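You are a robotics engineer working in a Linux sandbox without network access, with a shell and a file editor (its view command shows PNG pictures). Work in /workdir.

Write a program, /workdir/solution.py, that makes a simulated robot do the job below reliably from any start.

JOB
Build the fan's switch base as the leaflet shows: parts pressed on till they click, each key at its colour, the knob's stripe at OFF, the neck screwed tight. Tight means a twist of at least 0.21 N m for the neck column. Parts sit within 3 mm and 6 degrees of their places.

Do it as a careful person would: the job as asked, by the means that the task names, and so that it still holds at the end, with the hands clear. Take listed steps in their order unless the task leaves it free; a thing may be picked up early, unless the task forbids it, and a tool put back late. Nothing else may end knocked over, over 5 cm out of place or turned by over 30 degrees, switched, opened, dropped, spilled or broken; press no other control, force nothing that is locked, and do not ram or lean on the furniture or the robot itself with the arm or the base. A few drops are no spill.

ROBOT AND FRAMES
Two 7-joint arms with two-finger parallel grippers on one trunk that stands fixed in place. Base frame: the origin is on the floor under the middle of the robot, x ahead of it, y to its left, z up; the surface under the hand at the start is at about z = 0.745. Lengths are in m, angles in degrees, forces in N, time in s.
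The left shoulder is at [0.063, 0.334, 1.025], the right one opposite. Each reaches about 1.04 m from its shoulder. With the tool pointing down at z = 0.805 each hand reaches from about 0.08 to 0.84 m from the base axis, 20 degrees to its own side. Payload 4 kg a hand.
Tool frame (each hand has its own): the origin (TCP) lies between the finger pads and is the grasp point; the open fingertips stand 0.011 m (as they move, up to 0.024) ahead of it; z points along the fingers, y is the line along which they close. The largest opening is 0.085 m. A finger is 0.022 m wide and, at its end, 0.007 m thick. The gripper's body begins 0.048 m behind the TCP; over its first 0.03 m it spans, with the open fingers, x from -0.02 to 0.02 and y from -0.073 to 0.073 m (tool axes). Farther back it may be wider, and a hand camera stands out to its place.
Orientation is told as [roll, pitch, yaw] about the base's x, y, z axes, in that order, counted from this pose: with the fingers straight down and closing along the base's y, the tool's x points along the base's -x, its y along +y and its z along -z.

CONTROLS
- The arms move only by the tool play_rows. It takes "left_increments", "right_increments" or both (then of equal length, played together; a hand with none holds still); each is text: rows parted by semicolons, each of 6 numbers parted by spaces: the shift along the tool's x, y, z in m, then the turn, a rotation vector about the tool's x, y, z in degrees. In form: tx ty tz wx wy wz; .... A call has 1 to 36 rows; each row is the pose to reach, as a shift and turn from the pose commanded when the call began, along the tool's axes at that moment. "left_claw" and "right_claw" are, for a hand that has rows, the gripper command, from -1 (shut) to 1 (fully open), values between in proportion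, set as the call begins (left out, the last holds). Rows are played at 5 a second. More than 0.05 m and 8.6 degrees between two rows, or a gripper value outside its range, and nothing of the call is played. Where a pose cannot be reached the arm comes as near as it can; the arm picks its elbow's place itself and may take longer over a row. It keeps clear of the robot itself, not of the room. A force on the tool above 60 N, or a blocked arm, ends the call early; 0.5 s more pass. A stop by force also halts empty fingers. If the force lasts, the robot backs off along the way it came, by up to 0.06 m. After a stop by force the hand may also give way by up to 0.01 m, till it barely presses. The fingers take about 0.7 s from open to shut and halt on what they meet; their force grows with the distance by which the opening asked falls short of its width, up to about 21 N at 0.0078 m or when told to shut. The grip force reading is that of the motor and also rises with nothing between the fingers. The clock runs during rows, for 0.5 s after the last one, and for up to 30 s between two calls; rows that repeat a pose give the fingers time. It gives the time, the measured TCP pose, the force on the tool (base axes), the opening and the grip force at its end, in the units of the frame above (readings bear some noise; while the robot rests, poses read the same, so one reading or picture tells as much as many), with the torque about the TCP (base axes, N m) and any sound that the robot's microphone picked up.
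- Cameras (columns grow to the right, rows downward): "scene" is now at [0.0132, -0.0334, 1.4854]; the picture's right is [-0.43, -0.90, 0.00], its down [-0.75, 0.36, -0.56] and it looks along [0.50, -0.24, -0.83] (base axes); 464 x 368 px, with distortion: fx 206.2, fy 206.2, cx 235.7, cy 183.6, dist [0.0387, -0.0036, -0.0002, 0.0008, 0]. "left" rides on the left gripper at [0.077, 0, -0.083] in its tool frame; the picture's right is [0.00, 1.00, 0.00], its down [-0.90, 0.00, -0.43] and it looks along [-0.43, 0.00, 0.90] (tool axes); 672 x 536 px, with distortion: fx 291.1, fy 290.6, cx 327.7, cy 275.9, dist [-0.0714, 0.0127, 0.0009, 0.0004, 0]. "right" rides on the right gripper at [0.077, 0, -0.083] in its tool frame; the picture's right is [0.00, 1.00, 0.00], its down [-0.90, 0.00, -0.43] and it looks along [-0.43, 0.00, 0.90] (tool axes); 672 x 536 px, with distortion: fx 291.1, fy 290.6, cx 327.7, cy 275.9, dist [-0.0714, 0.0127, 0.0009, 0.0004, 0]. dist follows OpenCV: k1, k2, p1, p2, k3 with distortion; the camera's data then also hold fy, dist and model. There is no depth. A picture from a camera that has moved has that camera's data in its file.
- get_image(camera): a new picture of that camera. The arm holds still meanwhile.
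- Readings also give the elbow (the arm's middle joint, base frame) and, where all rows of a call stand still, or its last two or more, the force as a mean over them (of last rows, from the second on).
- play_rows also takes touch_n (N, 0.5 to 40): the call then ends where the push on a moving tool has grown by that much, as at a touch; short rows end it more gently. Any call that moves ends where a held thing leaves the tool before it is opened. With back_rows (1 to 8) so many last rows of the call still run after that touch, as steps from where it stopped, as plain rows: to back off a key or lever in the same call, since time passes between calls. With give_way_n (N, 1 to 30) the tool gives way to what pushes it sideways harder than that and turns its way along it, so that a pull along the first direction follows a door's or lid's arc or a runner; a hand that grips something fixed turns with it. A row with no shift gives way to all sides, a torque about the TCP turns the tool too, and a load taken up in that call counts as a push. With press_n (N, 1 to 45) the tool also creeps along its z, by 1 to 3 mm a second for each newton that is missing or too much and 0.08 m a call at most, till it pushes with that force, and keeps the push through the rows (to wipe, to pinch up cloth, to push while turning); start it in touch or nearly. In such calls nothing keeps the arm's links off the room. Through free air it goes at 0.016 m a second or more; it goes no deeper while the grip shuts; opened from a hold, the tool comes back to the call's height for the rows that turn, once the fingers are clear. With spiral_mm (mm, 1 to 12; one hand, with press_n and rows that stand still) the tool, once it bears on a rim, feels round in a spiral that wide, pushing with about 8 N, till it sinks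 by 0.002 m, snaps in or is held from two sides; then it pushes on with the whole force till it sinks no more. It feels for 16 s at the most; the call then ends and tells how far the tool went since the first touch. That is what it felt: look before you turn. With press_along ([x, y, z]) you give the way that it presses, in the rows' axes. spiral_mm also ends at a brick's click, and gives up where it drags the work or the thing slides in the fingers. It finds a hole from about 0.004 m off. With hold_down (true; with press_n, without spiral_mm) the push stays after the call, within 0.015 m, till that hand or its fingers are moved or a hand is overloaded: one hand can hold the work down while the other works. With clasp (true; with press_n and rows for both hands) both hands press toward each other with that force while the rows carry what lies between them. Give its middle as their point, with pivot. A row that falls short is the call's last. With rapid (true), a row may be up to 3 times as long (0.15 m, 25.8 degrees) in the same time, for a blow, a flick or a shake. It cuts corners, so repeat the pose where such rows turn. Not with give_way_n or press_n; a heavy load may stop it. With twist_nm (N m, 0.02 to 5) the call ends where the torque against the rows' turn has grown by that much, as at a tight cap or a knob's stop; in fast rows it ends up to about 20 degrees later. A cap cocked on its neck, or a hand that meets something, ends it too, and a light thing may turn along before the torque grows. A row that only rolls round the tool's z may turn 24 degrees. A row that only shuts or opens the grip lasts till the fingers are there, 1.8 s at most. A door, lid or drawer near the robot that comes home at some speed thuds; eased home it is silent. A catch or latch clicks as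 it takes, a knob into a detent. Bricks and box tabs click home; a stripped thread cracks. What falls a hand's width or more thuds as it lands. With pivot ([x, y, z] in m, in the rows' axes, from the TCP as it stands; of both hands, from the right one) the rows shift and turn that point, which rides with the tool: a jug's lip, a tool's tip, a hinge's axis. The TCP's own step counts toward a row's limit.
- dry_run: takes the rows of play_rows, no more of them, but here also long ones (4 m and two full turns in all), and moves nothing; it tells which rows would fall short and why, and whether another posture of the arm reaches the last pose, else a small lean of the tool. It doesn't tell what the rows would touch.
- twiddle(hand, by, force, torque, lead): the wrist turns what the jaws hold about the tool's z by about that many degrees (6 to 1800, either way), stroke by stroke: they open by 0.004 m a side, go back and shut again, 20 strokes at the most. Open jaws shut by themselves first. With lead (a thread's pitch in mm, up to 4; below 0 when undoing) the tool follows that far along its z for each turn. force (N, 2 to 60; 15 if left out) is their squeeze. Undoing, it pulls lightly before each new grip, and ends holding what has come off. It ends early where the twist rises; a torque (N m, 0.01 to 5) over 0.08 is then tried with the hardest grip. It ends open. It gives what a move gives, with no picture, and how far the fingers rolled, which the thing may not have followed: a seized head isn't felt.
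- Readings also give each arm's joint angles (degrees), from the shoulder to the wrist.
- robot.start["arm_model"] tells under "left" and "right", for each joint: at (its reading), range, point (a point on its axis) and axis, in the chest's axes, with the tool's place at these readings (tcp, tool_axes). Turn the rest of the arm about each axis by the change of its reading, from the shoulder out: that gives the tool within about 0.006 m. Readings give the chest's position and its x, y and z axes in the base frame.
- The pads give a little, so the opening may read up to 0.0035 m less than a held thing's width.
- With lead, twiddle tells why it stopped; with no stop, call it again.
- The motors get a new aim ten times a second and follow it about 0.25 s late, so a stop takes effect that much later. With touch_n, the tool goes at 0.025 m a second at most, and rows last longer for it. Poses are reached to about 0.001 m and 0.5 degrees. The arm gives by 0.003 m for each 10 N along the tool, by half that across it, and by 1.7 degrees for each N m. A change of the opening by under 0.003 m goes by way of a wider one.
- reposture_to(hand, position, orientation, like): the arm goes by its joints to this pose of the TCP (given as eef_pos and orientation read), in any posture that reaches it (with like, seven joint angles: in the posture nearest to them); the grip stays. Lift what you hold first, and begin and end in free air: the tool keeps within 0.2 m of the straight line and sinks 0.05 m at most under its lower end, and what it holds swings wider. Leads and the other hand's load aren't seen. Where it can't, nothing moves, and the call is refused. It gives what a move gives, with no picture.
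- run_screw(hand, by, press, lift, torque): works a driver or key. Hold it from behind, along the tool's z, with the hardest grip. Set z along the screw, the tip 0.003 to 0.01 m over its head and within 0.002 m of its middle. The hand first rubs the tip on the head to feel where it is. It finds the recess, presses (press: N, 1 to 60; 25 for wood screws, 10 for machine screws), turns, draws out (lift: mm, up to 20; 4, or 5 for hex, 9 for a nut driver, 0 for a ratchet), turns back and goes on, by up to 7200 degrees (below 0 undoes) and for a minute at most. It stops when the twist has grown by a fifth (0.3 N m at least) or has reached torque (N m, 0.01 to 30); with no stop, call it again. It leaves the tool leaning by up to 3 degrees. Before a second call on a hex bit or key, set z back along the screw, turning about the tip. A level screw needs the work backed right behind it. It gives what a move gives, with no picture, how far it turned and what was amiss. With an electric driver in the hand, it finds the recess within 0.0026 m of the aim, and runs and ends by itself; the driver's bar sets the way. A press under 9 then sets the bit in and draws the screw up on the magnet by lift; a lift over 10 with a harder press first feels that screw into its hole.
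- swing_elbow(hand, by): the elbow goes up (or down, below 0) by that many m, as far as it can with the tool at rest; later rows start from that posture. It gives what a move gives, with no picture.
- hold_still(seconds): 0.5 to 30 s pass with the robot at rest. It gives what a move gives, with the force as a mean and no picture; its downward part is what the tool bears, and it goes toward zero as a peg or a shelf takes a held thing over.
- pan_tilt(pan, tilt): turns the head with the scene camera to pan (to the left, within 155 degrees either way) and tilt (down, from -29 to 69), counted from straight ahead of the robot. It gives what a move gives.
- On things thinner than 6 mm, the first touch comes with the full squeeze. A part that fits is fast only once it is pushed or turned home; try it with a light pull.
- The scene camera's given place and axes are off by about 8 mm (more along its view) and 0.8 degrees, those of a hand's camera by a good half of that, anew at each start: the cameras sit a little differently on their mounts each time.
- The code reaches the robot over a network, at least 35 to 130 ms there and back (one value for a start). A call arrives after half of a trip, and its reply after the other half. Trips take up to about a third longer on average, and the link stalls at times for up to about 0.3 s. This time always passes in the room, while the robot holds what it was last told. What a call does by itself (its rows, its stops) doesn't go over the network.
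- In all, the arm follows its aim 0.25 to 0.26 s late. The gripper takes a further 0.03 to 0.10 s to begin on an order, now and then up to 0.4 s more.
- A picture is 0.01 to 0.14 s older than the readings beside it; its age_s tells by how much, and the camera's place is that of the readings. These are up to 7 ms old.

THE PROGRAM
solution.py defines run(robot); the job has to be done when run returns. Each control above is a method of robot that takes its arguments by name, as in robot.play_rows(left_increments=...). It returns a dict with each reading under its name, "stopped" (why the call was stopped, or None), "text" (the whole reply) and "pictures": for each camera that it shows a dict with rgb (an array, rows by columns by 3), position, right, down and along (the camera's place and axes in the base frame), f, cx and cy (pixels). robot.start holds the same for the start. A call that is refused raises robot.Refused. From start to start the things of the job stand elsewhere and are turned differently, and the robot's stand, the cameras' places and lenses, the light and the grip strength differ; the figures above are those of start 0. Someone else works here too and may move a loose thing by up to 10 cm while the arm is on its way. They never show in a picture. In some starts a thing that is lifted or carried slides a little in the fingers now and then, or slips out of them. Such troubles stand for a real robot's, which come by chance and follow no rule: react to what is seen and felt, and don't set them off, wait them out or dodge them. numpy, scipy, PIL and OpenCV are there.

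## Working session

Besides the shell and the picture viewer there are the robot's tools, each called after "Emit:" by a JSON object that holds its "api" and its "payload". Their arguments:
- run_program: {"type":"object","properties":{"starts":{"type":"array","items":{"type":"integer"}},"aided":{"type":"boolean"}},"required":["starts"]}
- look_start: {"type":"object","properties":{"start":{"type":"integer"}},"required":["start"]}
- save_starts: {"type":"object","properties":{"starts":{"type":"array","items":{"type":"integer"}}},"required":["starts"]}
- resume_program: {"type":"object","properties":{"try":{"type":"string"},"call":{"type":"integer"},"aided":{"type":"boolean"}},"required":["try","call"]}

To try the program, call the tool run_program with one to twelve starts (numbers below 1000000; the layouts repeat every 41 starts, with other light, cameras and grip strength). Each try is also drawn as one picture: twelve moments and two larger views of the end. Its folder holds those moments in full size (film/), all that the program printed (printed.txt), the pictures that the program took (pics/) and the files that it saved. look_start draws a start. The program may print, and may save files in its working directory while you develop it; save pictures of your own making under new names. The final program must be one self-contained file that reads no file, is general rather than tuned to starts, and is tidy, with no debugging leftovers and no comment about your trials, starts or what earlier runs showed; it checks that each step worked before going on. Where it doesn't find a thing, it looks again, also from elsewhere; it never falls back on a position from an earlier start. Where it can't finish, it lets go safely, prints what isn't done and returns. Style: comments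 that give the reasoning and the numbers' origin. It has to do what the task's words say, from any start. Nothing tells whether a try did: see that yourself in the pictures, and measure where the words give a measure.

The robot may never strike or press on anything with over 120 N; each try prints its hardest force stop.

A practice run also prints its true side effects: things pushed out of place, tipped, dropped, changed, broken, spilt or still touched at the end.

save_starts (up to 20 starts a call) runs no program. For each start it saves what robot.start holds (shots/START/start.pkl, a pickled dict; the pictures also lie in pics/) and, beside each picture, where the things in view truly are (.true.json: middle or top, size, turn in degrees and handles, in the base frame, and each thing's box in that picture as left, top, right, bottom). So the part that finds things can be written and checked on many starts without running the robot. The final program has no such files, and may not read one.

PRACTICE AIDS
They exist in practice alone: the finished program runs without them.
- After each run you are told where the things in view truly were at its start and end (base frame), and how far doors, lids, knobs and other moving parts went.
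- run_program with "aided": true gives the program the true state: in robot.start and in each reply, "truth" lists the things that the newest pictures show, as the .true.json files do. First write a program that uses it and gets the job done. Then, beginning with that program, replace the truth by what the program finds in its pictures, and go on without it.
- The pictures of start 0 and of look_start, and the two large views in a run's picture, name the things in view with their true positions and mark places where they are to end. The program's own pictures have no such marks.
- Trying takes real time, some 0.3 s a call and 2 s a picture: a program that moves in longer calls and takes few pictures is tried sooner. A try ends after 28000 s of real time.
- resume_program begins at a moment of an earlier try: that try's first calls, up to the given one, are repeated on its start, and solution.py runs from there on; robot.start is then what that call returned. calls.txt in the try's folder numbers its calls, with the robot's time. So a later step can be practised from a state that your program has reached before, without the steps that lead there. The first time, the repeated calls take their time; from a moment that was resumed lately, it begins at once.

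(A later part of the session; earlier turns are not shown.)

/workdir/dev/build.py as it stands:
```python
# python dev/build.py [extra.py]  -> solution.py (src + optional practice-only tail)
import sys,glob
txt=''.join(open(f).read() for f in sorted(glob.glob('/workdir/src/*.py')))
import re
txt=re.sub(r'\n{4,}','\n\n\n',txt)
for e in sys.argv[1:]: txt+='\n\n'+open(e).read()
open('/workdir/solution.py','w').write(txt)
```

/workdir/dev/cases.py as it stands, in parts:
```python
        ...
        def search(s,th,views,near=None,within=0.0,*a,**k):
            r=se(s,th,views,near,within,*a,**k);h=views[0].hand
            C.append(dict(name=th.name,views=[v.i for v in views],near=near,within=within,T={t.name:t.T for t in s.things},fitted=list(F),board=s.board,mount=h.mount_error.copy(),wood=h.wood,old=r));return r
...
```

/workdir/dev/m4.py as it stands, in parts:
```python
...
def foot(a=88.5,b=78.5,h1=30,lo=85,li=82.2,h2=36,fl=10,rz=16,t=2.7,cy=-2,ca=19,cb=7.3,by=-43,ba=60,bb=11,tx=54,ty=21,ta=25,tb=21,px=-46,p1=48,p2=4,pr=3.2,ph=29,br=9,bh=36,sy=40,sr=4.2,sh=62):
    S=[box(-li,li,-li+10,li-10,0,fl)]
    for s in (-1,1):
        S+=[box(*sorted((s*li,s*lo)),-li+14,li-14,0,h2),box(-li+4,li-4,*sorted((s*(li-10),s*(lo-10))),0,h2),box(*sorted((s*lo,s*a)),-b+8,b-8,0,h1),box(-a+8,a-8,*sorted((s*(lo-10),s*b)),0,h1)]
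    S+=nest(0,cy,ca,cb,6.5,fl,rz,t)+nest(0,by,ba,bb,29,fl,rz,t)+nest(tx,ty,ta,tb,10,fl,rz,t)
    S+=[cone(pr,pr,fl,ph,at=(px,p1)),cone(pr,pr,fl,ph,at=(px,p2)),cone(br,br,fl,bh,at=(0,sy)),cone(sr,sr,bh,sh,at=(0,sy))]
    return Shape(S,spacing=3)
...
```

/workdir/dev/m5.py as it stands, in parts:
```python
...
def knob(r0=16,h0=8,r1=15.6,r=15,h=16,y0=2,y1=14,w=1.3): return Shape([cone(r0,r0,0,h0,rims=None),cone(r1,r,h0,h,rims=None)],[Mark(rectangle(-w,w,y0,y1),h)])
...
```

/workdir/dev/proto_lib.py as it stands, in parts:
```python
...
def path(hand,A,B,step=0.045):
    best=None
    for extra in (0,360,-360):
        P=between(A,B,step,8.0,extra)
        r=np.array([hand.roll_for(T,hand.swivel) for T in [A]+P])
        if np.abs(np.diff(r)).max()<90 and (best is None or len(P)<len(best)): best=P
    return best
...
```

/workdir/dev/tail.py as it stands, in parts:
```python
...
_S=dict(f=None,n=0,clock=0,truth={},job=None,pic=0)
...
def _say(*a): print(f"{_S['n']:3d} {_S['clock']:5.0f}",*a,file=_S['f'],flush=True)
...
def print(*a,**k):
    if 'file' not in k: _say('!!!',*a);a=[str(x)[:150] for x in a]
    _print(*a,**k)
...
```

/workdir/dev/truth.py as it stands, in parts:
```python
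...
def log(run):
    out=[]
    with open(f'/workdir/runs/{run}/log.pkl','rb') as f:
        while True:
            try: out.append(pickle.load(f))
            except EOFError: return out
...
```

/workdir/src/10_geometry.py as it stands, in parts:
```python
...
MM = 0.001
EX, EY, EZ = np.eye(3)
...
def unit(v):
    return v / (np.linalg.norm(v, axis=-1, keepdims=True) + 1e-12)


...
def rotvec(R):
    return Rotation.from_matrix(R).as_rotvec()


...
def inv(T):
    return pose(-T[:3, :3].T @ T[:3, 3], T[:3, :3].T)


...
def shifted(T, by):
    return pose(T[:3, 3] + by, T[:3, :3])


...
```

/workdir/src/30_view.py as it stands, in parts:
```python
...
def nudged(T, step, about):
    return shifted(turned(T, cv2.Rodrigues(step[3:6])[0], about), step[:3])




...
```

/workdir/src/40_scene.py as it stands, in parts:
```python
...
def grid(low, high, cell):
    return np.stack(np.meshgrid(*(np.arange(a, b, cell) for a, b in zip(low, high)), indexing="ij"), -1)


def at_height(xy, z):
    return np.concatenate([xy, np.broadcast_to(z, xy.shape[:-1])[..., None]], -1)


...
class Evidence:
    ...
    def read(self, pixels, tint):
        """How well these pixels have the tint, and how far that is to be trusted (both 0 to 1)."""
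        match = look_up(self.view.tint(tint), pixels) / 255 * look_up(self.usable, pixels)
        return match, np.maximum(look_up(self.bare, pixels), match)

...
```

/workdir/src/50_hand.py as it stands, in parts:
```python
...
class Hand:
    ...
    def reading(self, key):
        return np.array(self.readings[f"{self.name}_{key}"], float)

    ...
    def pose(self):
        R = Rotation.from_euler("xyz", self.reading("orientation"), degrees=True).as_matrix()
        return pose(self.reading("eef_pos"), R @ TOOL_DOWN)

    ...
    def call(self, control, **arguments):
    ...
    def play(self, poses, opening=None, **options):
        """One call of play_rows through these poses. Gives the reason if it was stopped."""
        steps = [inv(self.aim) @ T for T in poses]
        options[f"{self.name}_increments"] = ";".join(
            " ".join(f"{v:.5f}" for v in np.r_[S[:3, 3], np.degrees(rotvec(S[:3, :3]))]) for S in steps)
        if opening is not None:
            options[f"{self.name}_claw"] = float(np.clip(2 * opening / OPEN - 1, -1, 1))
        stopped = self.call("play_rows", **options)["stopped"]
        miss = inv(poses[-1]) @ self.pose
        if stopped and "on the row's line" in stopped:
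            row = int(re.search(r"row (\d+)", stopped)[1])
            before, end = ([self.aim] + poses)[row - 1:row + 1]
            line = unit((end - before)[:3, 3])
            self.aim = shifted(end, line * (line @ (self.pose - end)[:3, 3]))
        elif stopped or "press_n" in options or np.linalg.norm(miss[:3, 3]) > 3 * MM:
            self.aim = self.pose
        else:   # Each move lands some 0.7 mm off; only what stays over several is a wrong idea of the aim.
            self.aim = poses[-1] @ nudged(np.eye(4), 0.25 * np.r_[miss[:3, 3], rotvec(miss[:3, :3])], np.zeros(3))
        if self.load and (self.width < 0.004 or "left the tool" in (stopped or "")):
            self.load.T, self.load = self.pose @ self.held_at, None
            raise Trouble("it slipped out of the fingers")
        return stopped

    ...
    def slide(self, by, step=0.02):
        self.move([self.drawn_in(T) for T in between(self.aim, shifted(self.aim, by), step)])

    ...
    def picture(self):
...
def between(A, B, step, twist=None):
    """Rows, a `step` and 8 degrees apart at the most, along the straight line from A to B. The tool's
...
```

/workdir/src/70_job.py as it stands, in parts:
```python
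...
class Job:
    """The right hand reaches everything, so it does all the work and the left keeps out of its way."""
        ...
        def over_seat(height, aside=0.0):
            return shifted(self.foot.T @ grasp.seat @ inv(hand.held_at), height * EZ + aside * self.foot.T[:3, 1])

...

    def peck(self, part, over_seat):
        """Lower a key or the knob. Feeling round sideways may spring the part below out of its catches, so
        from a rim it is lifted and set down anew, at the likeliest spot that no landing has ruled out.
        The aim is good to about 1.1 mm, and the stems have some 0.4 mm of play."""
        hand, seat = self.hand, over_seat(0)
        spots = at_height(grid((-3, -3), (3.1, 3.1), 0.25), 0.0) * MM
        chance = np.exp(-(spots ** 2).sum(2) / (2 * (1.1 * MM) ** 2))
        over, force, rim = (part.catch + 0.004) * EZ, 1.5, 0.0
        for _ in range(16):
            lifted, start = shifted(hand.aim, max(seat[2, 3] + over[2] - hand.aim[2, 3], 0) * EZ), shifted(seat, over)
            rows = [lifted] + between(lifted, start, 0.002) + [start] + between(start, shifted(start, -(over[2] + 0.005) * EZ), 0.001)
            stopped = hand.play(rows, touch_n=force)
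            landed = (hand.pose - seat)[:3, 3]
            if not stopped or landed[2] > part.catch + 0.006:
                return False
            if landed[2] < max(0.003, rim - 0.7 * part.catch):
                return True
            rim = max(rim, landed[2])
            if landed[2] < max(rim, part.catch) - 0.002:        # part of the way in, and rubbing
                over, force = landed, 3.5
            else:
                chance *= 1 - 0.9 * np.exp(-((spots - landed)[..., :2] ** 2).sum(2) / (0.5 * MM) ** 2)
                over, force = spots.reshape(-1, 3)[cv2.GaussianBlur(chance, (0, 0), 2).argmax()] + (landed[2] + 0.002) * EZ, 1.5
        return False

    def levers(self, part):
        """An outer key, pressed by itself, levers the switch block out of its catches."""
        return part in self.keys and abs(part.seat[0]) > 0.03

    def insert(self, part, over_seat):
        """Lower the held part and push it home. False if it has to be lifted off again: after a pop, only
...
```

```bash
cd /workdir; dev/L 027_start67 0 999 200
```

```text
180 0 >> offset 0 0
181 452 x19 {'touch_n': 1.5} p=[568.5 -236.8 835.6] F=[-0.3 0.7 -0.2] w=27.9 sw=13 rk=0.26 TOUCH row 9 
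182 455 x17 {'touch_n': 1.5} p=[568.4 -236.6 830.7] F=[-0.5 0.1 0.4] w=27.9 sw=13 rk=0.26 TOUCH row 12 
182 455 peck True off [0.1 0.1 1.9]
183 456 x7 p=[568.3 -236.7 848.3] F=[0.5 0.2 -0.2] w=27.9 sw=13 rk=0.26 
183 456 >> offset 1.5 0
184 460 x23 {'touch_n': 1.5} p=[570.5 -236.6 836.3] F=[0.4 0.1 0. ] w=27.9 sw=13 rk=0.26 TOUCH row 13 
185 462 x18 {'touch_n': 1.5} p=[569.1 -236.8 835.9] F=[-1.1 -0.1 0.4] w=27.9 sw=13 rk=0.26 TOUCH row 7 
186 464 x18 {'touch_n': 1.5} p=[569.8 -235.8 836.4] F=[0. -0.1 0.7] w=27.9 sw=13 rk=0.26 TOUCH row 7 
187 466 x18 {'touch_n': 1.5} p=[570.2 -237.3 836.4] F=[-0.3 0. 0.9] w=27.9 sw=13 rk=0.26 TOUCH row 7 
188 468 x18 {'touch_n': 1.5} p=[570. -237.8 836.5] F=[0.1 0.5 0.8] w=27.9 sw=13 rk=0.26 TOUCH row 7 
189 470 x18 {'touch_n': 1.5} p=[569.7 -236.5 836.4] F=[0.2 0.2 0.1] w=27.9 sw=13 rk=0.26 TOUCH row 7 
190 472 x18 {'touch_n': 1.5} p=[569.1 -237.4 836.2] F=[-0.7 1.2 0.4] w=27.9 sw=13 rk=0.26 TOUCH row 8 
191 474 x18 {'touch_n': 1.5} p=[568.7 -235.8 835.2] F=[-0.7 -0.4 0.3] w=27.9 sw=13 rk=0.26 TOUCH row 9 
192 476 x17 {'touch_n': 1.5} p=[571.2 -236. 836.3] F=[-0.5 -0.4 0.1] w=27.9 sw=13 rk=0.26 TOUCH row 7 
193 478 x18 {'touch_n': 1.5} p=[571.8 -237.3 836.5] F=[0.8 -0.4 0.2] w=27.9 sw=13 rk=0.26 TOUCH row 7 
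194 480 x18 {'touch_n': 1.5} p=[570.7 -235.4 836.1] F=[0. 0.2 1.3] w=27.9 sw=13 rk=0.26 TOUCH row 8 
195 482 x18 {'touch_n': 1.5} p=[568.7 -236.8 835.5] F=[-0.3 -0.1 -0.3] w=27.9 sw=13 rk=0.26 TOUCH row 8 
196 484 x18 {'touch_n': 1.5} p=[571. -236.7 836.3] F=[-0.3 0.2 0.4] w=27.9 sw=13 rk=0.26 TOUCH row 9 
197 487 x19 {'touch_n': 1.5} p=[570.6 -235.2 836.2] F=[0.3 0.7 0.4] w=27.9 sw=13 rk=0.26 TOUCH row 9 
198 489 x19 {'touch_n': 1.5} p=[569.7 -238.2 836.6] F=[0.1 0. 0.8] w=27.9 sw=13 rk=0.26 TOUCH row 8 
199 491 x19 {'touch_n': 1.5} p=[569.2 -235.5 836.3] F=[-0.6 0.9 0.9] w=27.9 sw=13 rk=0.26 TOUCH row 8 
199 491 peck False off [-0.6 1.2 7.5]
200 493 x7 p=[569.3 -235.5 853.2] F=[0.2 0.5 0.7] w=27.9 sw=13 rk=0.26 
200 493 >> offset 0 -1.5
201 496 x25 {'touch_n': 1.5} p=[568.9 -238.5 836.3] F=[-0.1 0.6 0.5] w=27.9 sw=13 rk=0.26 TOUCH row 15 
202 498 x18 {'touch_n': 1.5} p=[569. -238.3 836.4] F=[-0.7 0.9 0.6] w=27.9 sw=13 rk=0.26 TOUCH row 7 
203 500 x18 {'touch_n': 1.5} p=[568.2 -237.9 836.2] F=[0.1 0.5 0.5] w=27.9 sw=13 rk=0.26 TOUCH row 7 
204 502 x18 {'touch_n': 1.5} p=[568.2 -238.4 836.3] F=[0. -0.2 0.1] w=27.9 sw=13 rk=0.26 TOUCH row 7 
205 504 x18 {'touch_n': 1.5} p=[568.2 -238.3 836.2] F=[-0.5 -0.3 0.6] w=27.9 sw=13 rk=0.26 TOUCH row 8 
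206 506 x18 {'touch_n': 1.5} p=[568.5 -238.2 836.2] F=[-0.3 0.1 0.5] w=27.9 sw=13 rk=0.26 TOUCH row 7 
207 508 x18 {'touch_n': 1.5} p=[567.5 -238.3 836.5] F=[0.7 -0.5 1.4] w=27.9 sw=13 rk=0.26 TOUCH row 7 
208 510 x18 {'touch_n': 1.5} p=[568.6 -236.6 835.4] F=[0. 0.5 -0.7] w=27.9 sw=13 rk=0.26 TOUCH row 8 
209 513 x18 {'touch_n': 1.5} p=[568.4 -239. 836.3] F=[-0.9 -0.7 0.5] w=27.9 sw=13 rk=0.26 TOUCH row 8 
210 515 x19 {'touch_n': 1.5} p=[568. -236.8 835.4] F=[0.1 -0.2 0.1] w=27.9 sw=13 rk=0.26 TOUCH row 10 
211 517 x17 {'touch_n': 1.5} p=[569.4 -237.4 836.5] F=[0.1 -0.4 0.6] w=27.9 sw=13 rk=0.26 TOUCH row 6 
212 519 x18 {'touch_n': 1.5} p=[567.6 -236.9 835. ] F=[1. 0.2 -0.8] w=27.9 sw=13 rk=0.26 TOUCH row 9 
213 521 x17 {'touch_n': 1.5} p=[567.7 -239.5 836.4] F=[-0.5 0.5 0.7] w=27.9 sw=13 rk=0.26 TOUCH row 6 
214 523 x18 {'touch_n': 1.5} p=[567.2 -237.8 836.2] F=[0.6 -0.2 -0.2] w=27.9 sw=13 rk=0.26 TOUCH row 7 
215 525 x19 {'touch_n': 1.5} p=[569.3 -238.9 836.3] F=[-0.7 -1.1 0.1] w=27.9 sw=13 rk=0.26 TOUCH row 8 
216 528 x19 {'touch_n': 1.5} p=[567.5 -238.8 836.2] F=[-0.3 0. 0.3] w=27.9 sw=13 rk=0.26 TOUCH row 9 
216 528 peck False off [-0.8 -0.6 7.4]
217 529 x7 p=[567.3 -239.5 853.4] F=[0.4 -0.3 0.2] w=27.9 sw=13 rk=0.26 
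217 529 >> offset -1.2 1.2
218 533 x25 {'touch_n': 1.5} p=[567.4 -236. 834.2] F=[1.3 0. -0.4] w=27.9 sw=13 rk=0.26 TOUCH row 17 
219 534 x16 {'touch_n': 1.5} p=[567.2 -235.7 835.4] F=[-0.1 0. 0.7] w=27.9 sw=13 rk=0.26 TOUCH row 3 
220 537 x17 {'touch_n': 1.5} p=[567.7 -236.3 831. ] F=[1. -1. 0.2] w=27.9 sw=13 rk=0.26 TOUCH row 11 
220 537 peck True off [0.6 -0.8 2.2]
221 539 x7 p=[567.5 -236.4 848.1] F=[0.4 -0.2 -0.1] w=27.9 sw=13 rk=0.26 
221 539 >> offset 2 1
222 542 x23 {'touch_n': 1.5} p=[570.7 -235.9 836.4] F=[-0.3 -0.4 0.9] w=27.9 sw=13 rk=0.26 TOUCH row 13 
223 544 x18 {'touch_n': 1.5} p=[570.9 -235.8 836.4] F=[0. 0.7 0.3] w=27.9 sw=13 rk=0.26 TOUCH row 7 
224 546 x18 {'touch_n': 1.5} p=[570.4 -235.2 836.3] F=[-0.3 0.3 1. ] w=27.9 sw=13 rk=0.26 TOUCH row 7 
225 548 x18 {'touch_n': 1.5} p=[570.1 -236.1 836.4] F=[0.5 -0.3 0.5] w=27.9 sw=13 rk=0.26 TOUCH row 7 
226 550 x18 {'touch_n': 1.5} p=[569.5 -235.8 836.4] F=[0.4 0. 1.1] w=27.9 sw=13 rk=0.26 TOUCH row 7 
227 552 x18 {'touch_n': 1.5} p=[570.2 -234.6 836.2] F=[0.2 0.3 1. ] w=27.9 sw=13 rk=0.26 TOUCH row 7 
228 554 x19 {'touch_n': 1.5} p=[570.7 -237.4 836.5] F=[-0.7 0.4 0.4] w=27.9 sw=13 rk=0.26 TOUCH row 9 
229 557 x18 {'touch_n': 1.5} p=[569.8 -235.6 836.3] F=[-0.4 -0.4 -0.1] w=27.9 sw=13 rk=0.26 TOUCH row 7 
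230 558 x18 {'touch_n': 1.5} p=[571.5 -235.2 836.3] F=[0.6 0.3 -0.5] w=27.9 sw=13 rk=0.26 TOUCH row 6 
231 561 x19 {'touch_n': 1.5} p=[570.4 -237.5 836.4] F=[-0.8 0.5 0.5] w=27.9 sw=13 rk=0.26 TOUCH row 8 
232 563 x18 {'touch_n': 1.5} p=[569.7 -236.8 836.1] F=[-0.2 -0.1 1.1] w=27.9 sw=13 rk=0.26 TOUCH row 7 
233 565 x18 {'touch_n': 1.5} p=[569.7 -235.2 836.3] F=[1.5 0.5 1.2] w=27.9 sw=13 rk=0.26 TOUCH row 8 
234 567 x19 {'touch_n': 1.5} p=[571.4 -237. 836.5] F=[-0.7 0. 1. ] w=27.9 sw=13 rk=0.26 TOUCH row 9 
235 569 x18 {'touch_n': 1.5} p=[571.4 -234.9 836.2] F=[-0.6 -0.1 -0.3] w=27.9 sw=13 rk=0.26 TOUCH row 8 
236 572 x19 {'touch_n': 1.5} p=[569.6 -236.5 836.3] F=[-0.3 0.4 0.1] w=27.9 sw=13 rk=0.26 TOUCH row 9 
237 574 x18 {'touch_n': 1.5} p=[570. -235.1 836.3] F=[0.2 -0.2 0.5] w=27.9 sw=13 rk=0.26 TOUCH row 7 
237 574 peck False off [-0.3 0.6 7.5]
238 576 x7 p=[569.4 -235.5 853.4] F=[-0.1 0.2 -0.7] w=27.9 sw=13 rk=0.26 
238 576 >> offset -0.8 -0.8
239 579 x25 {'touch_n': 1.5} p=[567.8 -237. 835.2] F=[-0.1 1. -0.2] w=27.9 sw=13 rk=0.26 TOUCH row 16 
240 581 x17 {'touch_n': 1.5} p=[567.7 -237.8 836.3] F=[0. -1.1 -0.1] w=27.9 sw=13 rk=0.26 TOUCH row 7 
241 583 x18 {'touch_n': 1.5} p=[567.2 -237. 835.1] F=[2. 0.3 -0.4] w=27.9 sw=13 rk=0.26 TOUCH row 9 
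242 585 x17 {'touch_n': 1.5} p=[566.9 -238.1 836.2] F=[0.2 0.7 1. ] w=27.9 sw=13 rk=0.26 TOUCH row 7 
243 587 x18 {'touch_n': 1.5} p=[569.2 -237.8 836.6] F=[0. -0.1 0.3] w=27.9 sw=13 rk=0.26 TOUCH row 7 
244 589 x18 {'touch_n': 1.5} p=[567.7 -238.5 836.3] F=[0.3 -0.9 0.7] w=27.9 sw=13 rk=0.26 TOUCH row 7 
245 592 x18 {'touch_n': 1.5} p=[567.3 -236.8 835. ] F=[0.8 1.3 0. ] w=27.9 sw=13 rk=0.26 TOUCH row 9 
246 594 x17 {'touch_n': 1.5} p=[566.7 -238.1 836.3] F=[0.5 0.6 0.6] w=27.9 sw=13 rk=0.26 TOUCH row 7 
247 596 x18 {'touch_n': 1.5} p=[568.7 -237.2 835.7] F=[-0.8 0. 0. ] w=27.9 sw=13 rk=0.26 TOUCH row 8 
248 598 x18 {'touch_n': 1.5} p=[566.5 -237.4 836.4] F=[0.5 -0.7 0.7] w=27.9 sw=13 rk=0.26 TOUCH row 8 
249 600 x19 {'touch_n': 1.5} p=[568.9 -238.7 836.2] F=[0. 0.5 0.8] w=27.9 sw=13 rk=0.26 TOUCH row 9 
250 603 x18 {'touch_n': 1.5} p=[568.2 -236.7 830.8] F=[-0.6 -1. 0.7] w=27.9 sw=13 rk=0.26 TOUCH row 12 
250 603 peck True off [0.7 0.8 2. ]
251 605 x7 p=[568.3 -236.5 847.8] F=[0.3 -0.1 0. ] w=27.9 sw=13 rk=0.26 
251 605 >> offset 0.7 0.7
252 608 x23 {'touch_n': 1.5} p=[568.5 -236.5 835.7] F=[-1.4 0.4 1.5] w=27.9 sw=13 rk=0.26 TOUCH row 14 
253 610 x17 {'touch_n': 1.5} p=[569.2 -236.7 836.3] F=[-0.7 -0.2 0.5] w=27.9 sw=13 rk=0.26 TOUCH row 8 
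254 612 x18 {'touch_n': 1.5} p=[569.9 -235.6 836.2] F=[0.3 0. -0.2] w=27.9 sw=13 rk=0.26 TOUCH row 7 
255 614 x18 {'touch_n': 1.5} p=[569.1 -235.5 835.8] F=[0. 0.2 1. ] w=27.9 sw=13 rk=0.26 TOUCH row 8 
256 616 x17 {'touch_n': 1.5} p=[568.8 -236. 835.7] F=[-0.3 0.7 0. ] w=27.9 sw=13 rk=0.26 TOUCH row 8 
257 618 x17 {'touch_n': 1.5} p=[568.7 -235. 836.1] F=[0.3 -0.2 0.4] w=27.9 sw=13 rk=0.26 TOUCH row 7 
258 622 x18 {'touch_n': 1.5} p=[568. -236.2 830.8] F=[0. 0.2 0.5] w=27.9 sw=13 rk=0.26 TOUCH row 14 
258 622 peck True off [-1. -0.2 2. ]
259 624 x7 p=[568.6 -235.9 847.4] F=[-1.2 0.5 0.8] w=27.9 sw=13 rk=0.26 
260 624 [('key switch', [0.571, -0.28, 0.785], 0), ('speed key', [0.569, -0.236, 0.823], 2), ('speed key', [0.568, -0.265, 0.805], 0), ('speed key', [0.568, -0.294, 0.805], 0), ('speed key', [0.507, -
261 625 x3 p=[568.3 -235.4 877.1] F=[-0.3 0.6 -0.7] w=27.9 sw=13 rk=0.26 
261 625 want 1.7747183498078982 [9.3 37.1 -1.6 86.6 1.2 55.9 78.9]
262 627 repos x1 p=[568.7 -234.7 876.7] F=[0.2 0.6 -0.2] w=27.9 sw=2 rk=0.26 
262 627 got [9.7 37.1 -1.3 86.6 0.8 55.9 79.1] [0.4 0.1 -89.8]
262 627 want -10.445986874710135 [21.2 37.5 17.6 87.1 -12.9 56.9 90.3]
263 628 repos x1 p=[568.4 -234.4 876.2] F=[0.2 0.1 0.2] w=27.9 sw=-9 rk=0.26 
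263 628 got [19.3 37.4 14.7 87. -10.9 56.7 88.6] [0.3 0.2 -89.8]
263 628 want -21.04044015487184 [30.2 39.8 33.3 87.5 -24.3 59.7 99.5]
264 630 repos x1 p=[568.3 -233.7 875.4] F=[0.5 0.3 -0.2] w=27.9 sw=-21 rk=0.26 
264 630 got [30.4 40. 33.4 87.3 -24. 59.8 99.2] [0.1 -0.1 -89.7]
264 630 want -9.701387587872768 [20.5 37.7 16.4 86.9 -11.7 57. 89.2]
265 631 repos x1 p=[568.8 -233.7 875.3] F=[-0.1 0.6 0.2] w=27.9 sw=-8 rk=0.26 
265 631 got [19.1 37.6 13.9 86.7 -9.9 56.8 87.7] [0.2 -0.1 -89.8]
265 631 want 3.7481514642325733 [7.8 37.6 -4.7 86.2 3.6 56.3 76.7]
266 633 repos x1 p=[569.3 -233.3 875.4] F=[-0.3 0.2 0.1] w=27.9 sw=5 rk=0.26 
266 633 got [6.9 37.7 -6. 86.2 4.3 56.1 76.2] [0.2 0.1 -89.7]
266 633 want 16.872873016040305 [-3.9 40.1 -24.4 85.7 18.2 57.9 65.1]
267 634 repos x1 p=[569. -233. 875.6] F=[0.2 0.2 0.5] w=27.9 sw=16 rk=0.25 
267 634 got [-3.4 40.1 -23.6 85.3 17.3 58.3 65.8] [-0.1 0.2 -89.8]
268 636 x2 p=[569.3 -232.9 895.4] F=[-0.5 0.6 0.3] w=27.9 sw=16 rk=0.25 
268 636 -- withdraw
269 639 x15 {'claw': 1.0} p=[462. -455.1 1024.4] F=[0.6 -0.2 0.2] w=85.3 sw=0 rk=0.24 
269 639 !!! Not fitted: red key, blue key, knob, lens.
```

```bash
cd /workdir; cat > /tmp/exp4.py <<'EOF'
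def _rest(j):
    h=j.hand;A=h.aim.copy();F=j.foot.T;key=j.keys[0];C=np.array([0.5682,-0.2365,0.8296])
    def tell(w): _say('>>',w,'off',(h.pose[:3,3]-C)*1000,'F',h.reading('force'),h.reading('orientation'),h.clicks,h.sprung)
    for mode in ('B','A'):
      for dx,dy in ((1,0),(0,1),(-1,-1),(1.5,0),(0,-1.5),(-1.5,1.5),(-2,0)):
        S=pose(C+[dx*MM,dy*MM,0.009],A[:3,:3]);h.play(between(h.aim,shifted(h.aim,EZ*(S[2,3]-h.aim[2,3])),0.003)+[S,S])
        rows=between(S,shifted(S,-0.015*EZ),0.001)
        if mode=='B':
            try: st=h.play(rows,touch_n=3.5,give_way_n=1)
            except Trouble as t: _say('>>',t);break
            tell(f'B {dx} {dy} {st}')
        else:
            h.play(rows,touch_n=3.5);tell(f'A {dx} {dy}')
            for _ in range(4):
                z=h.pose[2,3]
                if z<C[2]+0.003: break
                S=pose(h.pose[:3,3],A[:3,:3]);h.play([S]+between(S,shifted(S,-0.012*EZ),0.001),touch_n=3.5);tell('   again')
                if h.pose[2,3]>z-0.0002: break
    h.slide(0.02*EZ);h.picture();_say([(t['name'][:10],t['centre'],t['tilt']) for t in _S['truth'] if 'key' in t['name'] or 'foot' in t['name']])
    j.withdraw=lambda:0
Job.withdraw=lambda j:0
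EOF
cd dev; python state.py 021_start67 180 /tmp/exp4.py
```

```text
['weight', 'capacitor', 'switch block', 'timer', 'panel', 'neck', 'white key', 'yellow key']
```

Emit:
{"api": "resume_program", "payload": {"try": "021_start67", "call": 180, "aided": true}}

```text
start 67: the program ran to its end; ended at 504 s after 35 calls; force stops 0; side effects: switch key red is still touched; picture: runs/028_start67/film.png
truly, at the start (base frame, m): iron ballast weight middle [0.561, 0.107, 0.756], turned 93.0 degrees; top panel middle [0.66, -0.551, 0.764], turned -91.0 degrees; capacitor middle [0.786, -0.026, 0.757], turned 100.0 degrees; key switch block middle [0.554, -0.017, 0.774], turned 148.0 degrees; clockwork timer middle [0.641, -0.12, 0.774], turned -103.0 degrees; neck column middle [0.442, -0.007, 0.787], turned -121.0 degrees; speed key middle [0.465, -0.546, 0.758], turned -69.0 degrees; speed key middle [0.653, -0.407, 0.761], turned 4.0 degrees; speed key middle [0.401, -0.504, 0.752], turned 77.0 degrees; speed key middle [0.507, -0.466, 0.761], turned 101.0 degrees; timer knob middle [0.493, -0.12, 0.762], turned -120.0 degrees; lamp lens middle [0.422, -0.276, 0.753], turned -82.0 degrees; desk fan foot middle [0.613, -0.28, 0.785], turned -90.0 degrees; switch parts board middle [0.613, -0.28, 0.749], turned -90.0 degrees; yellow t-shirt middle [0.561, 0.258, 0.777], its own corners (two of the hem, then the upper outer ends) [[0.54, 0.315, 0.746], [0.587, 0.265, 0.746], [0.551, 0.152, 0.749], [0.525, 0.23, 0.746]], the middle of its top edge [0.528, 0.243, 0.804], 18% lying open
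truly, at the end (base frame, m): top panel middle [0.614, -0.28, 0.794], turned -90.0 degrees; key switch block middle [0.571, -0.28, 0.785], turned -90.0 degrees; neck column middle [0.653, -0.28, 0.847], turned 180.0 degrees; speed key middle [0.567, -0.236, 0.826], turned 90.0 degrees; speed key middle [0.568, -0.265, 0.805], turned 90.0 degrees; speed key middle [0.568, -0.294, 0.805], turned 91.0 degrees; speed key middle [0.507, -0.466, 0.761], turned 101.0 degrees; timer knob middle [0.493, -0.12, 0.762], turned -120.0 degrees; lamp lens middle [0.422, -0.276, 0.753], turned -82.0 degrees; desk fan foot middle [0.613, -0.28, 0.785], turned -90.0 degrees; switch parts board middle [0.613, -0.28, 0.749], turned -90.0 degrees; switch base leaflet middle [0.871, -0.284, 0.878], turned -90.0 degrees; yellow t-shirt middle [0.561, 0.258, 0.777], its own corners (two of the hem, then the upper outer ends) [[0.54, 0.315, 0.746], [0.587, 0.265, 0.746], [0.551, 0.152, 0.749], [0.525, 0.23, 0.746]], the middle of its top edge [0.528, 0.243, 0.804], 18% lying open
Not fitted: red key, blue key, knob, lens.
```

```bash
cd /workdir; grep ">>\|speed" runs/028_start67/steps.txt | cut -c1-330
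```

```text
182   452 >> B 1 0 stopped in row 6 (right hand): the force on the tool changed by as much as was asked; the commanded pose now lies on the row's line, as far along as the tool got off [ 1.5 -0.3  6.7] F [-0.8  0.1  0.7] [ -0.2  -0.1 -89.8] 0 False
184   456 >> B 0 1 stopped in row 12 (right hand): the force on the tool changed by as much as was asked; the commanded pose now lies on the row's line, as far along as the tool got off [0.4 0.3 1.1] F [0.  0.1 0.2] [ -0.2  -0.1 -89.8] 0 False
186   459 >> B -1 -1 stopped in row 6 (right hand): the force on the tool changed by as much as was asked; the commanded pose now lies on the row's line, as far along as the tool got off [-0.3 -1.3  6.7] F [0.  0.5 1. ] [ -0.2  -0.1 -89.8] 0 False
188   462 >> B 1.5 0 stopped in row 6 (right hand): the force on the tool changed by as much as was asked; the commanded pose now lies on the row's line, as far along as the tool got off [ 2.4 -0.2  6.7] F [ 0.3 -0.1  1.5] [ -0.2  -0.1 -89.8] 0 False
190   464 >> B 0 -1.5 stopped in row 6 (right hand): the force on the tool changed by as much as was asked; the commanded pose now lies on the row's line, as far along as the tool got off [ 0.6 -1.3  6.9] F [-0.4  0.4  1.5] [ -0.2  -0.1 -89.8] 0 False
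192   467 >> B -1.5 1.5 stopped in row 6 (right hand): the force on the tool changed by as much as was asked; the commanded pose now lies on the row's line, as far along as the tool got off [-0.9  1.3  6.2] F [-0.2 -0.1  0.6] [ -0.2  -0.2 -89.8] 0 False
194   471 >> B -2 0 stopped in row 11 (right hand): the force on the tool changed by as much as was asked; the commanded pose now lies on the row's line, as far along as the tool got off [-0.5 -0.1  1. ] F [1.  0.7 1.5] [ -0.2  -0.1 -89.8] 0 False
196   474 >> A 1 0 off [ 2.4 -0.3  6.7] F [0.4 0.  0. ] [ -0.2  -0.1 -89.8] 0 False
197   476 >>    again off [ 3.6 -0.4  6.7] F [0.9 0.7 0.3] [ -0.2  -0.1 -89.8] 0 False
199   479 >> A 0 1 off [0.4 1.1 6.1] F [-0.3 -0.3  0. ] [ -0.3  -0.1 -89.8] 0 False
200   481 >>    again off [0.3 0.5 1. ] F [-0.9 -0.4  0.6] [ -0.3  -0.1 -89.8] 0 False
202   484 >> A -1 -1 off [-0.1 -1.2  6.7] F [-0.1  0.   1.3] [ -0.2  -0.1 -89.8] 0 False
203   486 >>    again off [ 0.1 -1.1  6.7] F [-0.6  0.2  1.8] [ -0.2  -0.1 -89.8] 0 False
205   489 >> A 1.5 0 off [2.2 0.  6.6] F [0.1 0.  0.2] [ -0.2  -0.1 -89.8] 0 False
206   490 >>    again off [3.1 0.1 6.8] F [-0.5  0.9  1.3] [ -0.2  -0.1 -89.8] 0 False
208   493 >> A 0 -1.5 off [ 0.1 -1.6  6.5] F [-0.7 -0.1  0.2] [ -0.2  -0.1 -89.8] 0 False
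209   495 >>    again off [ 0.3 -1.5  6.5] F [-0.6  0.7  1.3] [ -0.2  -0.1 -89.8] 0 False
211   499 >> A -1.5 1.5 off [-0.6  0.4  1.2] F [ 0.7 -0.4  1.8] [  0.    0.2 -89.8] 0 False
213   503 >> A -2 0 off [-0.7 -0.4  1.1] F [ 0.9 -0.3  0.1] [  0.3   0.3 -89.8] 0 False
215   504 [('key switch', [0.571, -0.28, 0.785], 0), ('speed key', [0.567, -0.236, 0.826], 2), ('speed key', [0.568, -0.265, 0.805], 0), ('speed key', [0.568, -0.294, 0.805], 0), ('speed key', [0.507, -0.466, 0.761], 0), ('desk fan f', [0.613, -0.28, 0.785], 0)]
```

```bash
cd /workdir; grep -v ">>" runs/028_start67/steps.txt | cut -c1-110 | head -36; python - <<'EOF'
import sys;sys.path.insert(0,'/workdir/dev')
from truth import log
L=log('028_start67')
for n,k,r,t in L[15:19]: print(k)
EOF
```

```text
181   450   play_ x3  p=[ 569.9 -236.3  838.5] F=[ 0.5 -0.2 -0.7] w=27.9 q6,7=53,68 sw=13 rk=0.26  
182   452   play_ x15 {'touch_n': 3.5, 'give_way_n': 1} p=[ 569.7 -236.8  836.3] F=[-0.8  0.1  0.7] w=27.9 q6,
183   453   play_ x3  p=[ 569.2 -235.6  838.2] F=[ 0.5  0.2 -0.2] w=27.9 q6,7=53,68 sw=13 rk=0.26  
184   456   play_ x15 {'touch_n': 3.5, 'give_way_n': 1} p=[ 568.6 -236.2  830.7] F=[0.  0.1 0.2] w=27.9 q6,7=5
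185   457   play_ x5  p=[ 567.4 -238.   838.3] F=[-1.3  0.6  0.5] w=27.9 q6,7=52,68 sw=13 rk=0.26  
186   459   play_ x15 {'touch_n': 3.5, 'give_way_n': 1} p=[ 567.9 -237.8  836.3] F=[0.  0.5 1. ] w=27.9 q6,7=5
187   460   play_ x3  p=[ 570.3 -237.   838.4] F=[ 0.   0.2 -0.4] w=27.9 q6,7=53,68 sw=13 rk=0.26  
188   462   play_ x15 {'touch_n': 3.5, 'give_way_n': 1} p=[ 570.6 -236.7  836.3] F=[ 0.3 -0.1  1.5] w=27.9 q6,
189   463   play_ x3  p=[ 568.2 -238.3  838.9] F=[-0.3  1.8  0.3] w=27.9 q6,7=53,68 sw=13 rk=0.26  
190   464   play_ x15 {'touch_n': 3.5, 'give_way_n': 1} p=[ 568.8 -237.8  836.5] F=[-0.4  0.4  1.5] w=27.9 q6,
191   466   play_ x3  p=[ 567.5 -234.7  838.5] F=[-0.3 -0.5 -1. ] w=27.9 q6,7=53,68 sw=13 rk=0.26  
192   467   play_ x15 {'touch_n': 3.5, 'give_way_n': 1} p=[ 567.3 -235.2  835.8] F=[-0.2 -0.1  0.6] w=27.9 q6,
193   469   play_ x3  p=[ 567.3 -236.   838.2] F=[-0.8 -0.2 -1. ] w=27.9 q6,7=52,68 sw=13 rk=0.26  
194   471   play_ x15 {'touch_n': 3.5, 'give_way_n': 1} p=[ 567.7 -236.6  830.6] F=[1.  0.7 1.5] w=27.9 q6,7=5
195   473   play_ x5  p=[ 571.2 -236.2  838. ] F=[-0.8  0.  -0.7] w=27.9 q6,7=53,68 sw=13 rk=0.26  
196   474   play_ x15 {'touch_n': 3.5} p=[ 570.6 -236.8  836.3] F=[0.4 0.  0. ] w=27.9 q6,7=53,68 sw=13 rk=0.2
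197   476   play_ x13 {'touch_n': 3.5} p=[ 571.8 -236.9  836.3] F=[0.9 0.7 0.3] w=27.9 q6,7=53,68 sw=13 rk=0.2
198   477   play_ x3  p=[ 569.3 -235.9  838.7] F=[-0.4 -1.1  1. ] w=27.9 q6,7=53,68 sw=13 rk=0.26  
199   479   play_ x15 {'touch_n': 3.5} p=[ 568.6 -235.4  835.7] F=[-0.3 -0.3  0. ] w=27.9 q6,7=52,68 sw=13 rk=
200   481   play_ x13 {'touch_n': 3.5} p=[ 568.5 -236.   830.6] F=[-0.9 -0.4  0.6] w=27.9 q6,7=52,68 sw=13 rk=
201   483   play_ x5  p=[ 568.  -237.2  838.8] F=[0.  0.3 0.8] w=27.9 q6,7=53,68 sw=13 rk=0.26  
202   484   play_ x15 {'touch_n': 3.5} p=[ 568.1 -237.7  836.3] F=[-0.1  0.   1.3] w=27.9 q6,7=52,68 sw=13 rk=
203   486   play_ x13 {'touch_n': 3.5} p=[ 568.3 -237.6  836.3] F=[-0.6  0.2  1.8] w=27.9 q6,7=52,68 sw=13 rk=
204   487   play_ x3  p=[ 570.  -236.5  838.3] F=[-0.4  0.6 -0.9] w=27.9 q6,7=53,68 sw=13 rk=0.26  
205   489   play_ x15 {'touch_n': 3.5} p=[ 570.4 -236.5  836.2] F=[0.1 0.  0.2] w=27.9 q6,7=53,68 sw=13 rk=0.2
206   490   play_ x13 {'touch_n': 3.5} p=[ 571.3 -236.4  836.4] F=[-0.5  0.9  1.3] w=27.9 q6,7=53,68 sw=13 rk=
207   492   play_ x3  p=[ 568.4 -237.2  838.6] F=[ 0.3 -0.5  0. ] w=27.9 q6,7=53,68 sw=13 rk=0.26  
208   493   play_ x15 {'touch_n': 3.5} p=[ 568.3 -238.1  836.1] F=[-0.7 -0.1  0.2] w=27.9 q6,7=52,68 sw=13 rk=
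209   495   play_ x13 {'touch_n': 3.5} p=[ 568.5 -238.   836.1] F=[-0.6  0.7  1.3] w=27.9 q6,7=52,68 sw=13 rk=
210   496   play_ x3  p=[ 567.2 -235.4  838.2] F=[ 0.6 -0.1 -0.7] w=27.9 q6,7=52,68 sw=13 rk=0.26  
211   499   play_ x15 {'touch_n': 3.5} p=[ 567.6 -236.1  830.8] F=[ 0.7 -0.4  1.8] w=27.9 q6,7=51,68 sw=13 rk=
212   500   play_ x5  p=[ 566.5 -236.7  838.7] F=[-0.3  0.7  0.6] w=27.9 q6,7=52,68 sw=13 rk=0.26  
213   503   play_ x15 {'touch_n': 3.5} p=[ 567.5 -236.9  830.7] F=[ 0.9 -0.3  0.1] w=27.9 q6,7=50,68 sw=13 rk=
214   504   play_ x2  p=[ 566.2 -236.4  850.4] F=[-0.4 -0.7 -0.8] w=27.9 q6,7=54,68 sw=13 rk=0.26  
215   504   picture 1
215   504 [('key switch', [0.571, -0.28, 0.785], 0), ('speed key', [0.567, -0.236, 0.826], 2), ('speed key', [
{'right_increments': '-0.00000 -0.00000 -0.00267 -0.00004 -0.00000 0.00000;-0.00000 -0.00000 -0.00533 -0.00008 -0.00000 0.00000;-0.00000 -0.00001 -0.00800 -0.00011 -0.00000 0.00000;-0.00001 0.00299 -0.00800 0.00008 0.00000 -0.00000;-0.00001 0.00299 -0.00800 0.00008 0.00000 -0.00000'}
{'touch_n': 3.5, 'right_increments': '-0.00007 -0.00050 0.00085 -0.03746 0.01866 0.01226;-0.00007 -0.00050 0.00185 -0.03747 0.01866 0.01226;-0.00007 -0.00050 0.00285 -0.03748 0.01866 0.01226;-0.00007 -0.00049 0.00385 -0.03748 0.01866 0.01226;-0.00007 -0.00049 0.00485 -0.03749 0.01866 0.01226;-0.00007 -0.00049 0.00585 -0.03750 0.01866 0.01226;-0.00007 -0.00049 0.00685 -0.03751 0.01866 0.01226;-0.00007 -0.00049 0.00785 -0.03751 0.01866 0.01226;-0.00007 -0.00049 0.00885 -0.03752 0.01866 0.01226;-0.00007 -0.00049 0.00985 -0.03753 0.01866 0.01226;-0.00007 -0.00048 0.01085 -0.03754 0.01866 0.01226;-0.00006 -0.00048 0.01185 -0.03754 0.01866 0.01226;-0.00006 -0.00048 0.01285 -0.03755 0.01866 0.01226;-0.00006 -0.00048 0.01385 -0.03756 0.01866 0.01226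;-0.00006 -0.00048 0.01485 -0.03757 0.01866 0.01226'}
{'touch_n': 3.5, 'right_increments': '-0.00030 0.00140 -0.00000 0.00005 0.00000 -0.00000;-0.00030 0.00140 0.00100 0.00004 0.00000 -0.00000;-0.00030 0.00140 0.00200 0.00003 0.00000 -0.00000;-0.00030 0.00140 0.00300 0.00002 0.00000 -0.00000;-0.00030 0.00140 0.00400 0.00001 0.00000 -0.00000;-0.00030 0.00140 0.00500 -0.00000 -0.00000 0.00000;-0.00030 0.00140 0.00600 -0.00001 -0.00000 0.00000;-0.00030 0.00141 0.00700 -0.00002 -0.00000 0.00000;-0.00030 0.00141 0.00800 -0.00003 -0.00000 0.00000;-0.00030 0.00141 0.00900 -0.00004 -0.00000 0.00000;-0.00030 0.00141 0.01000 -0.00005 -0.00000 0.00000;-0.00030 0.00141 0.01100 -0.00006 -0.00000 0.00000;-0.00030 0.00141 0.01200 -0.00007 -0.00000 0.00000'}
{'right_increments': '-0.00000 -0.00000 -0.00230 -0.00011 -0.00000 0.00000;0.00131 -0.00240 -0.00230 0.00003 0.00000 -0.00000;0.00131 -0.00240 -0.00230 0.00003 0.00000 -0.00000'}
```

```bash
cd /workdir; cat > dev/edit.py <<'EOF'
def sub(p,*pairs):
    p='/workdir/'+p;s=open(p).read()
    for a,b in pairs:
        assert s.count(a)==1,(p,a,s.count(a));s=s.replace(a,b)
    open(p,'w').write(s)
def cut(p,a,b,new):
    p='/workdir/'+p;s=open(p).read();assert s.count(a)==1,(a,s.count(a));i=s.index(a);j=s.index(b,i+1)
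    open(p,'w').write(s[:i]+new+s[j:])
EOF
cd dev; python - <<'EOF'
from edit import *
cut('src/50_hand.py','''        stopped = self.call("play_rows", **options)["stopped"]''','''        if self.load and (self.width''','''        stopped, end = self.call("play_rows", **options)["stopped"], poses[-1]
        touched = "on the row's line" in (stopped or "")
        if touched:
            row = int(re.search(r"row (\\d+)", stopped)[1])
            before, end = ([self.aim] + poses)[row - 1:row + 1]
            line = unit((end - before)[:3, 3])
            end = shifted(end, line * (line @ (self.pose - end)[:3, 3]))
        miss = inv(end) @ self.pose
        if (stopped and not touched) or "press_n" in options or np.linalg.norm(miss[:3, 3]) > 3 * MM:
            self.aim = self.pose
        else:   # Each move lands some 0.7 mm off; only what stays over several is a wrong idea of the aim.
            self.aim = end @ nudged(np.eye(4), 0.25 * np.r_[miss[:3, 3], rotvec(miss[:3, :3])], np.zeros(3))
''')
cut('src/70_job.py','    def peck(self','    def levers(self','''    def peck(self, part, over_seat):
        """Lower a key or the knob. Feeling round sideways may spring the part below out of its catches, so
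        from a rim it is lifted and set down anew, at the likeliest spot that no landing has ruled out.
        The aim is good to about 1.2 mm, and a chamfer draws the part in from about as far."""
        hand, seat = self.hand, over_seat(0)
        spots = at_height(grid((-4, -4), (4.1, 4.1), 0.25), 0.0) * MM
        chance = np.exp(-(spots ** 2).sum(2) / (2 * (1.2 * MM) ** 2))
        over, rim, deepest = (part.catch + 0.003) * EZ, 0.0, np.inf
        for _ in range(16):
            lifted, start = shifted(hand.aim, max(seat[2, 3] + over[2] - hand.aim[2, 3], 0) * EZ), shifted(seat, over)
            rows = [lifted] + between(lifted, start, 0.002) + between(start, shifted(start, -(over[2] + 0.006) * EZ), 0.001)
            stopped = hand.play(rows, touch_n=3.5)          # with what the late stop adds, still short of the 8 N that click
            landed = (hand.pose - seat)[:3, 3]
            if not stopped or landed[2] > part.catch + 0.006:
                return False
            if landed[2] < max(0.003, rim - 0.7 * part.catch):
                return True
            rim = max(rim, landed[2])
            if landed[2] < deepest - 0.3 * MM:      # on the chamfer, perhaps: push again from here
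                over, deepest = landed, landed[2]
            else:
                chance *= 1 - 0.97 * np.exp(-(np.abs(spots - landed)[..., :2].max(2) / (1.1 * MM)) ** 4)
                over, deepest = spots.reshape(-1, 3)[cv2.GaussianBlur(chance, (0, 0), 2).argmax()] + (rim + 0.002) * EZ, rim
        return False

''')
EOF
cat > /tmp/exp4.py <<'EOF'
def _rest(j):
    h=j.hand;A=h.aim.copy();F=j.foot.T;key=j.keys[0]
    for dx,dy in ((0,0),(1.5,0),(0,-1.5),(-1.5,1.5),(2,1),(-2,-1),(0,2.3),(1,-1)):
        _say('>> offset',dx,dy)
        o=lambda z:pose([0.5681+dx*MM,-0.2364+dy*MM,0.8296+z],A[:3,:3])
        j.peck(key,o);h.slide(0.017*EZ,0.003)
    h.picture();_say([(t['name'][:10],t['centre'],t['tilt']) for t in _S['truth'] if 'key' in t['name'] or 'foot' in t['name']])
Job.withdraw=lambda j:0
EOF
python state.py 021_start67 180 /tmp/exp4.py
```

```text
['weight', 'capacitor', 'switch block', 'timer', 'panel', 'neck', 'white key', 'yellow key']
```

Emit:
{"api": "resume_program", "payload": {"try": "021_start67", "call": 180, "aided": true}}

```text
start 67: the program ran to its end; ended at 575 s after 54 calls; force stops 0; side effects: switch key red is still touched; picture: runs/029_start67/film.png
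truly, at the start (base frame, m): iron ballast weight middle [0.561, 0.107, 0.756], turned 93.0 degrees; top panel middle [0.66, -0.551, 0.764], turned -91.0 degrees; capacitor middle [0.786, -0.026, 0.757], turned 100.0 degrees; key switch block middle [0.554, -0.017, 0.774], turned 148.0 degrees; clockwork timer middle [0.641, -0.12, 0.774], turned -103.0 degrees; neck column middle [0.442, -0.007, 0.787], turned -121.0 degrees; speed key middle [0.465, -0.546, 0.758], turned -69.0 degrees; speed key middle [0.653, -0.407, 0.761], turned 4.0 degrees; speed key middle [0.401, -0.504, 0.752], turned 77.0 degrees; speed key middle [0.507, -0.466, 0.761], turned 101.0 degrees; timer knob middle [0.493, -0.12, 0.762], turned -120.0 degrees; lamp lens middle [0.422, -0.276, 0.753], turned -82.0 degrees; desk fan foot middle [0.613, -0.28, 0.785], turned -90.0 degrees; switch parts board middle [0.613, -0.28, 0.749], turned -90.0 degrees; yellow t-shirt middle [0.561, 0.258, 0.777], its own corners (two of the hem, then the upper outer ends) [[0.54, 0.315, 0.746], [0.587, 0.265, 0.746], [0.551, 0.152, 0.749], [0.525, 0.23, 0.746]], the middle of its top edge [0.528, 0.243, 0.804], 18% lying open
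truly, at the end (base frame, m): top panel middle [0.614, -0.28, 0.794], turned -90.0 degrees; key switch block middle [0.571, -0.28, 0.785], turned -90.0 degrees; neck column middle [0.653, -0.28, 0.847], turned 180.0 degrees; speed key middle [0.567, -0.237, 0.823], turned 90.0 degrees; speed key middle [0.568, -0.265, 0.805], turned 90.0 degrees; speed key middle [0.568, -0.294, 0.805], turned 91.0 degrees; speed key middle [0.507, -0.466, 0.761], turned 101.0 degrees; timer knob middle [0.493, -0.12, 0.762], turned -120.0 degrees; lamp lens middle [0.422, -0.276, 0.753], turned -82.0 degrees; desk fan foot middle [0.613, -0.28, 0.785], turned -90.0 degrees; switch parts board middle [0.613, -0.28, 0.749], turned -90.0 degrees; switch base leaflet middle [0.871, -0.284, 0.878], turned -90.0 degrees; yellow t-shirt middle [0.561, 0.258, 0.777], its own corners (two of the hem, then the upper outer ends) [[0.54, 0.315, 0.746], [0.587, 0.265, 0.746], [0.551, 0.152, 0.749], [0.525, 0.23, 0.746]], the middle of its top edge [0.528, 0.243, 0.804], 18% lying open
Not fitted: red key, blue key, knob, lens.
```

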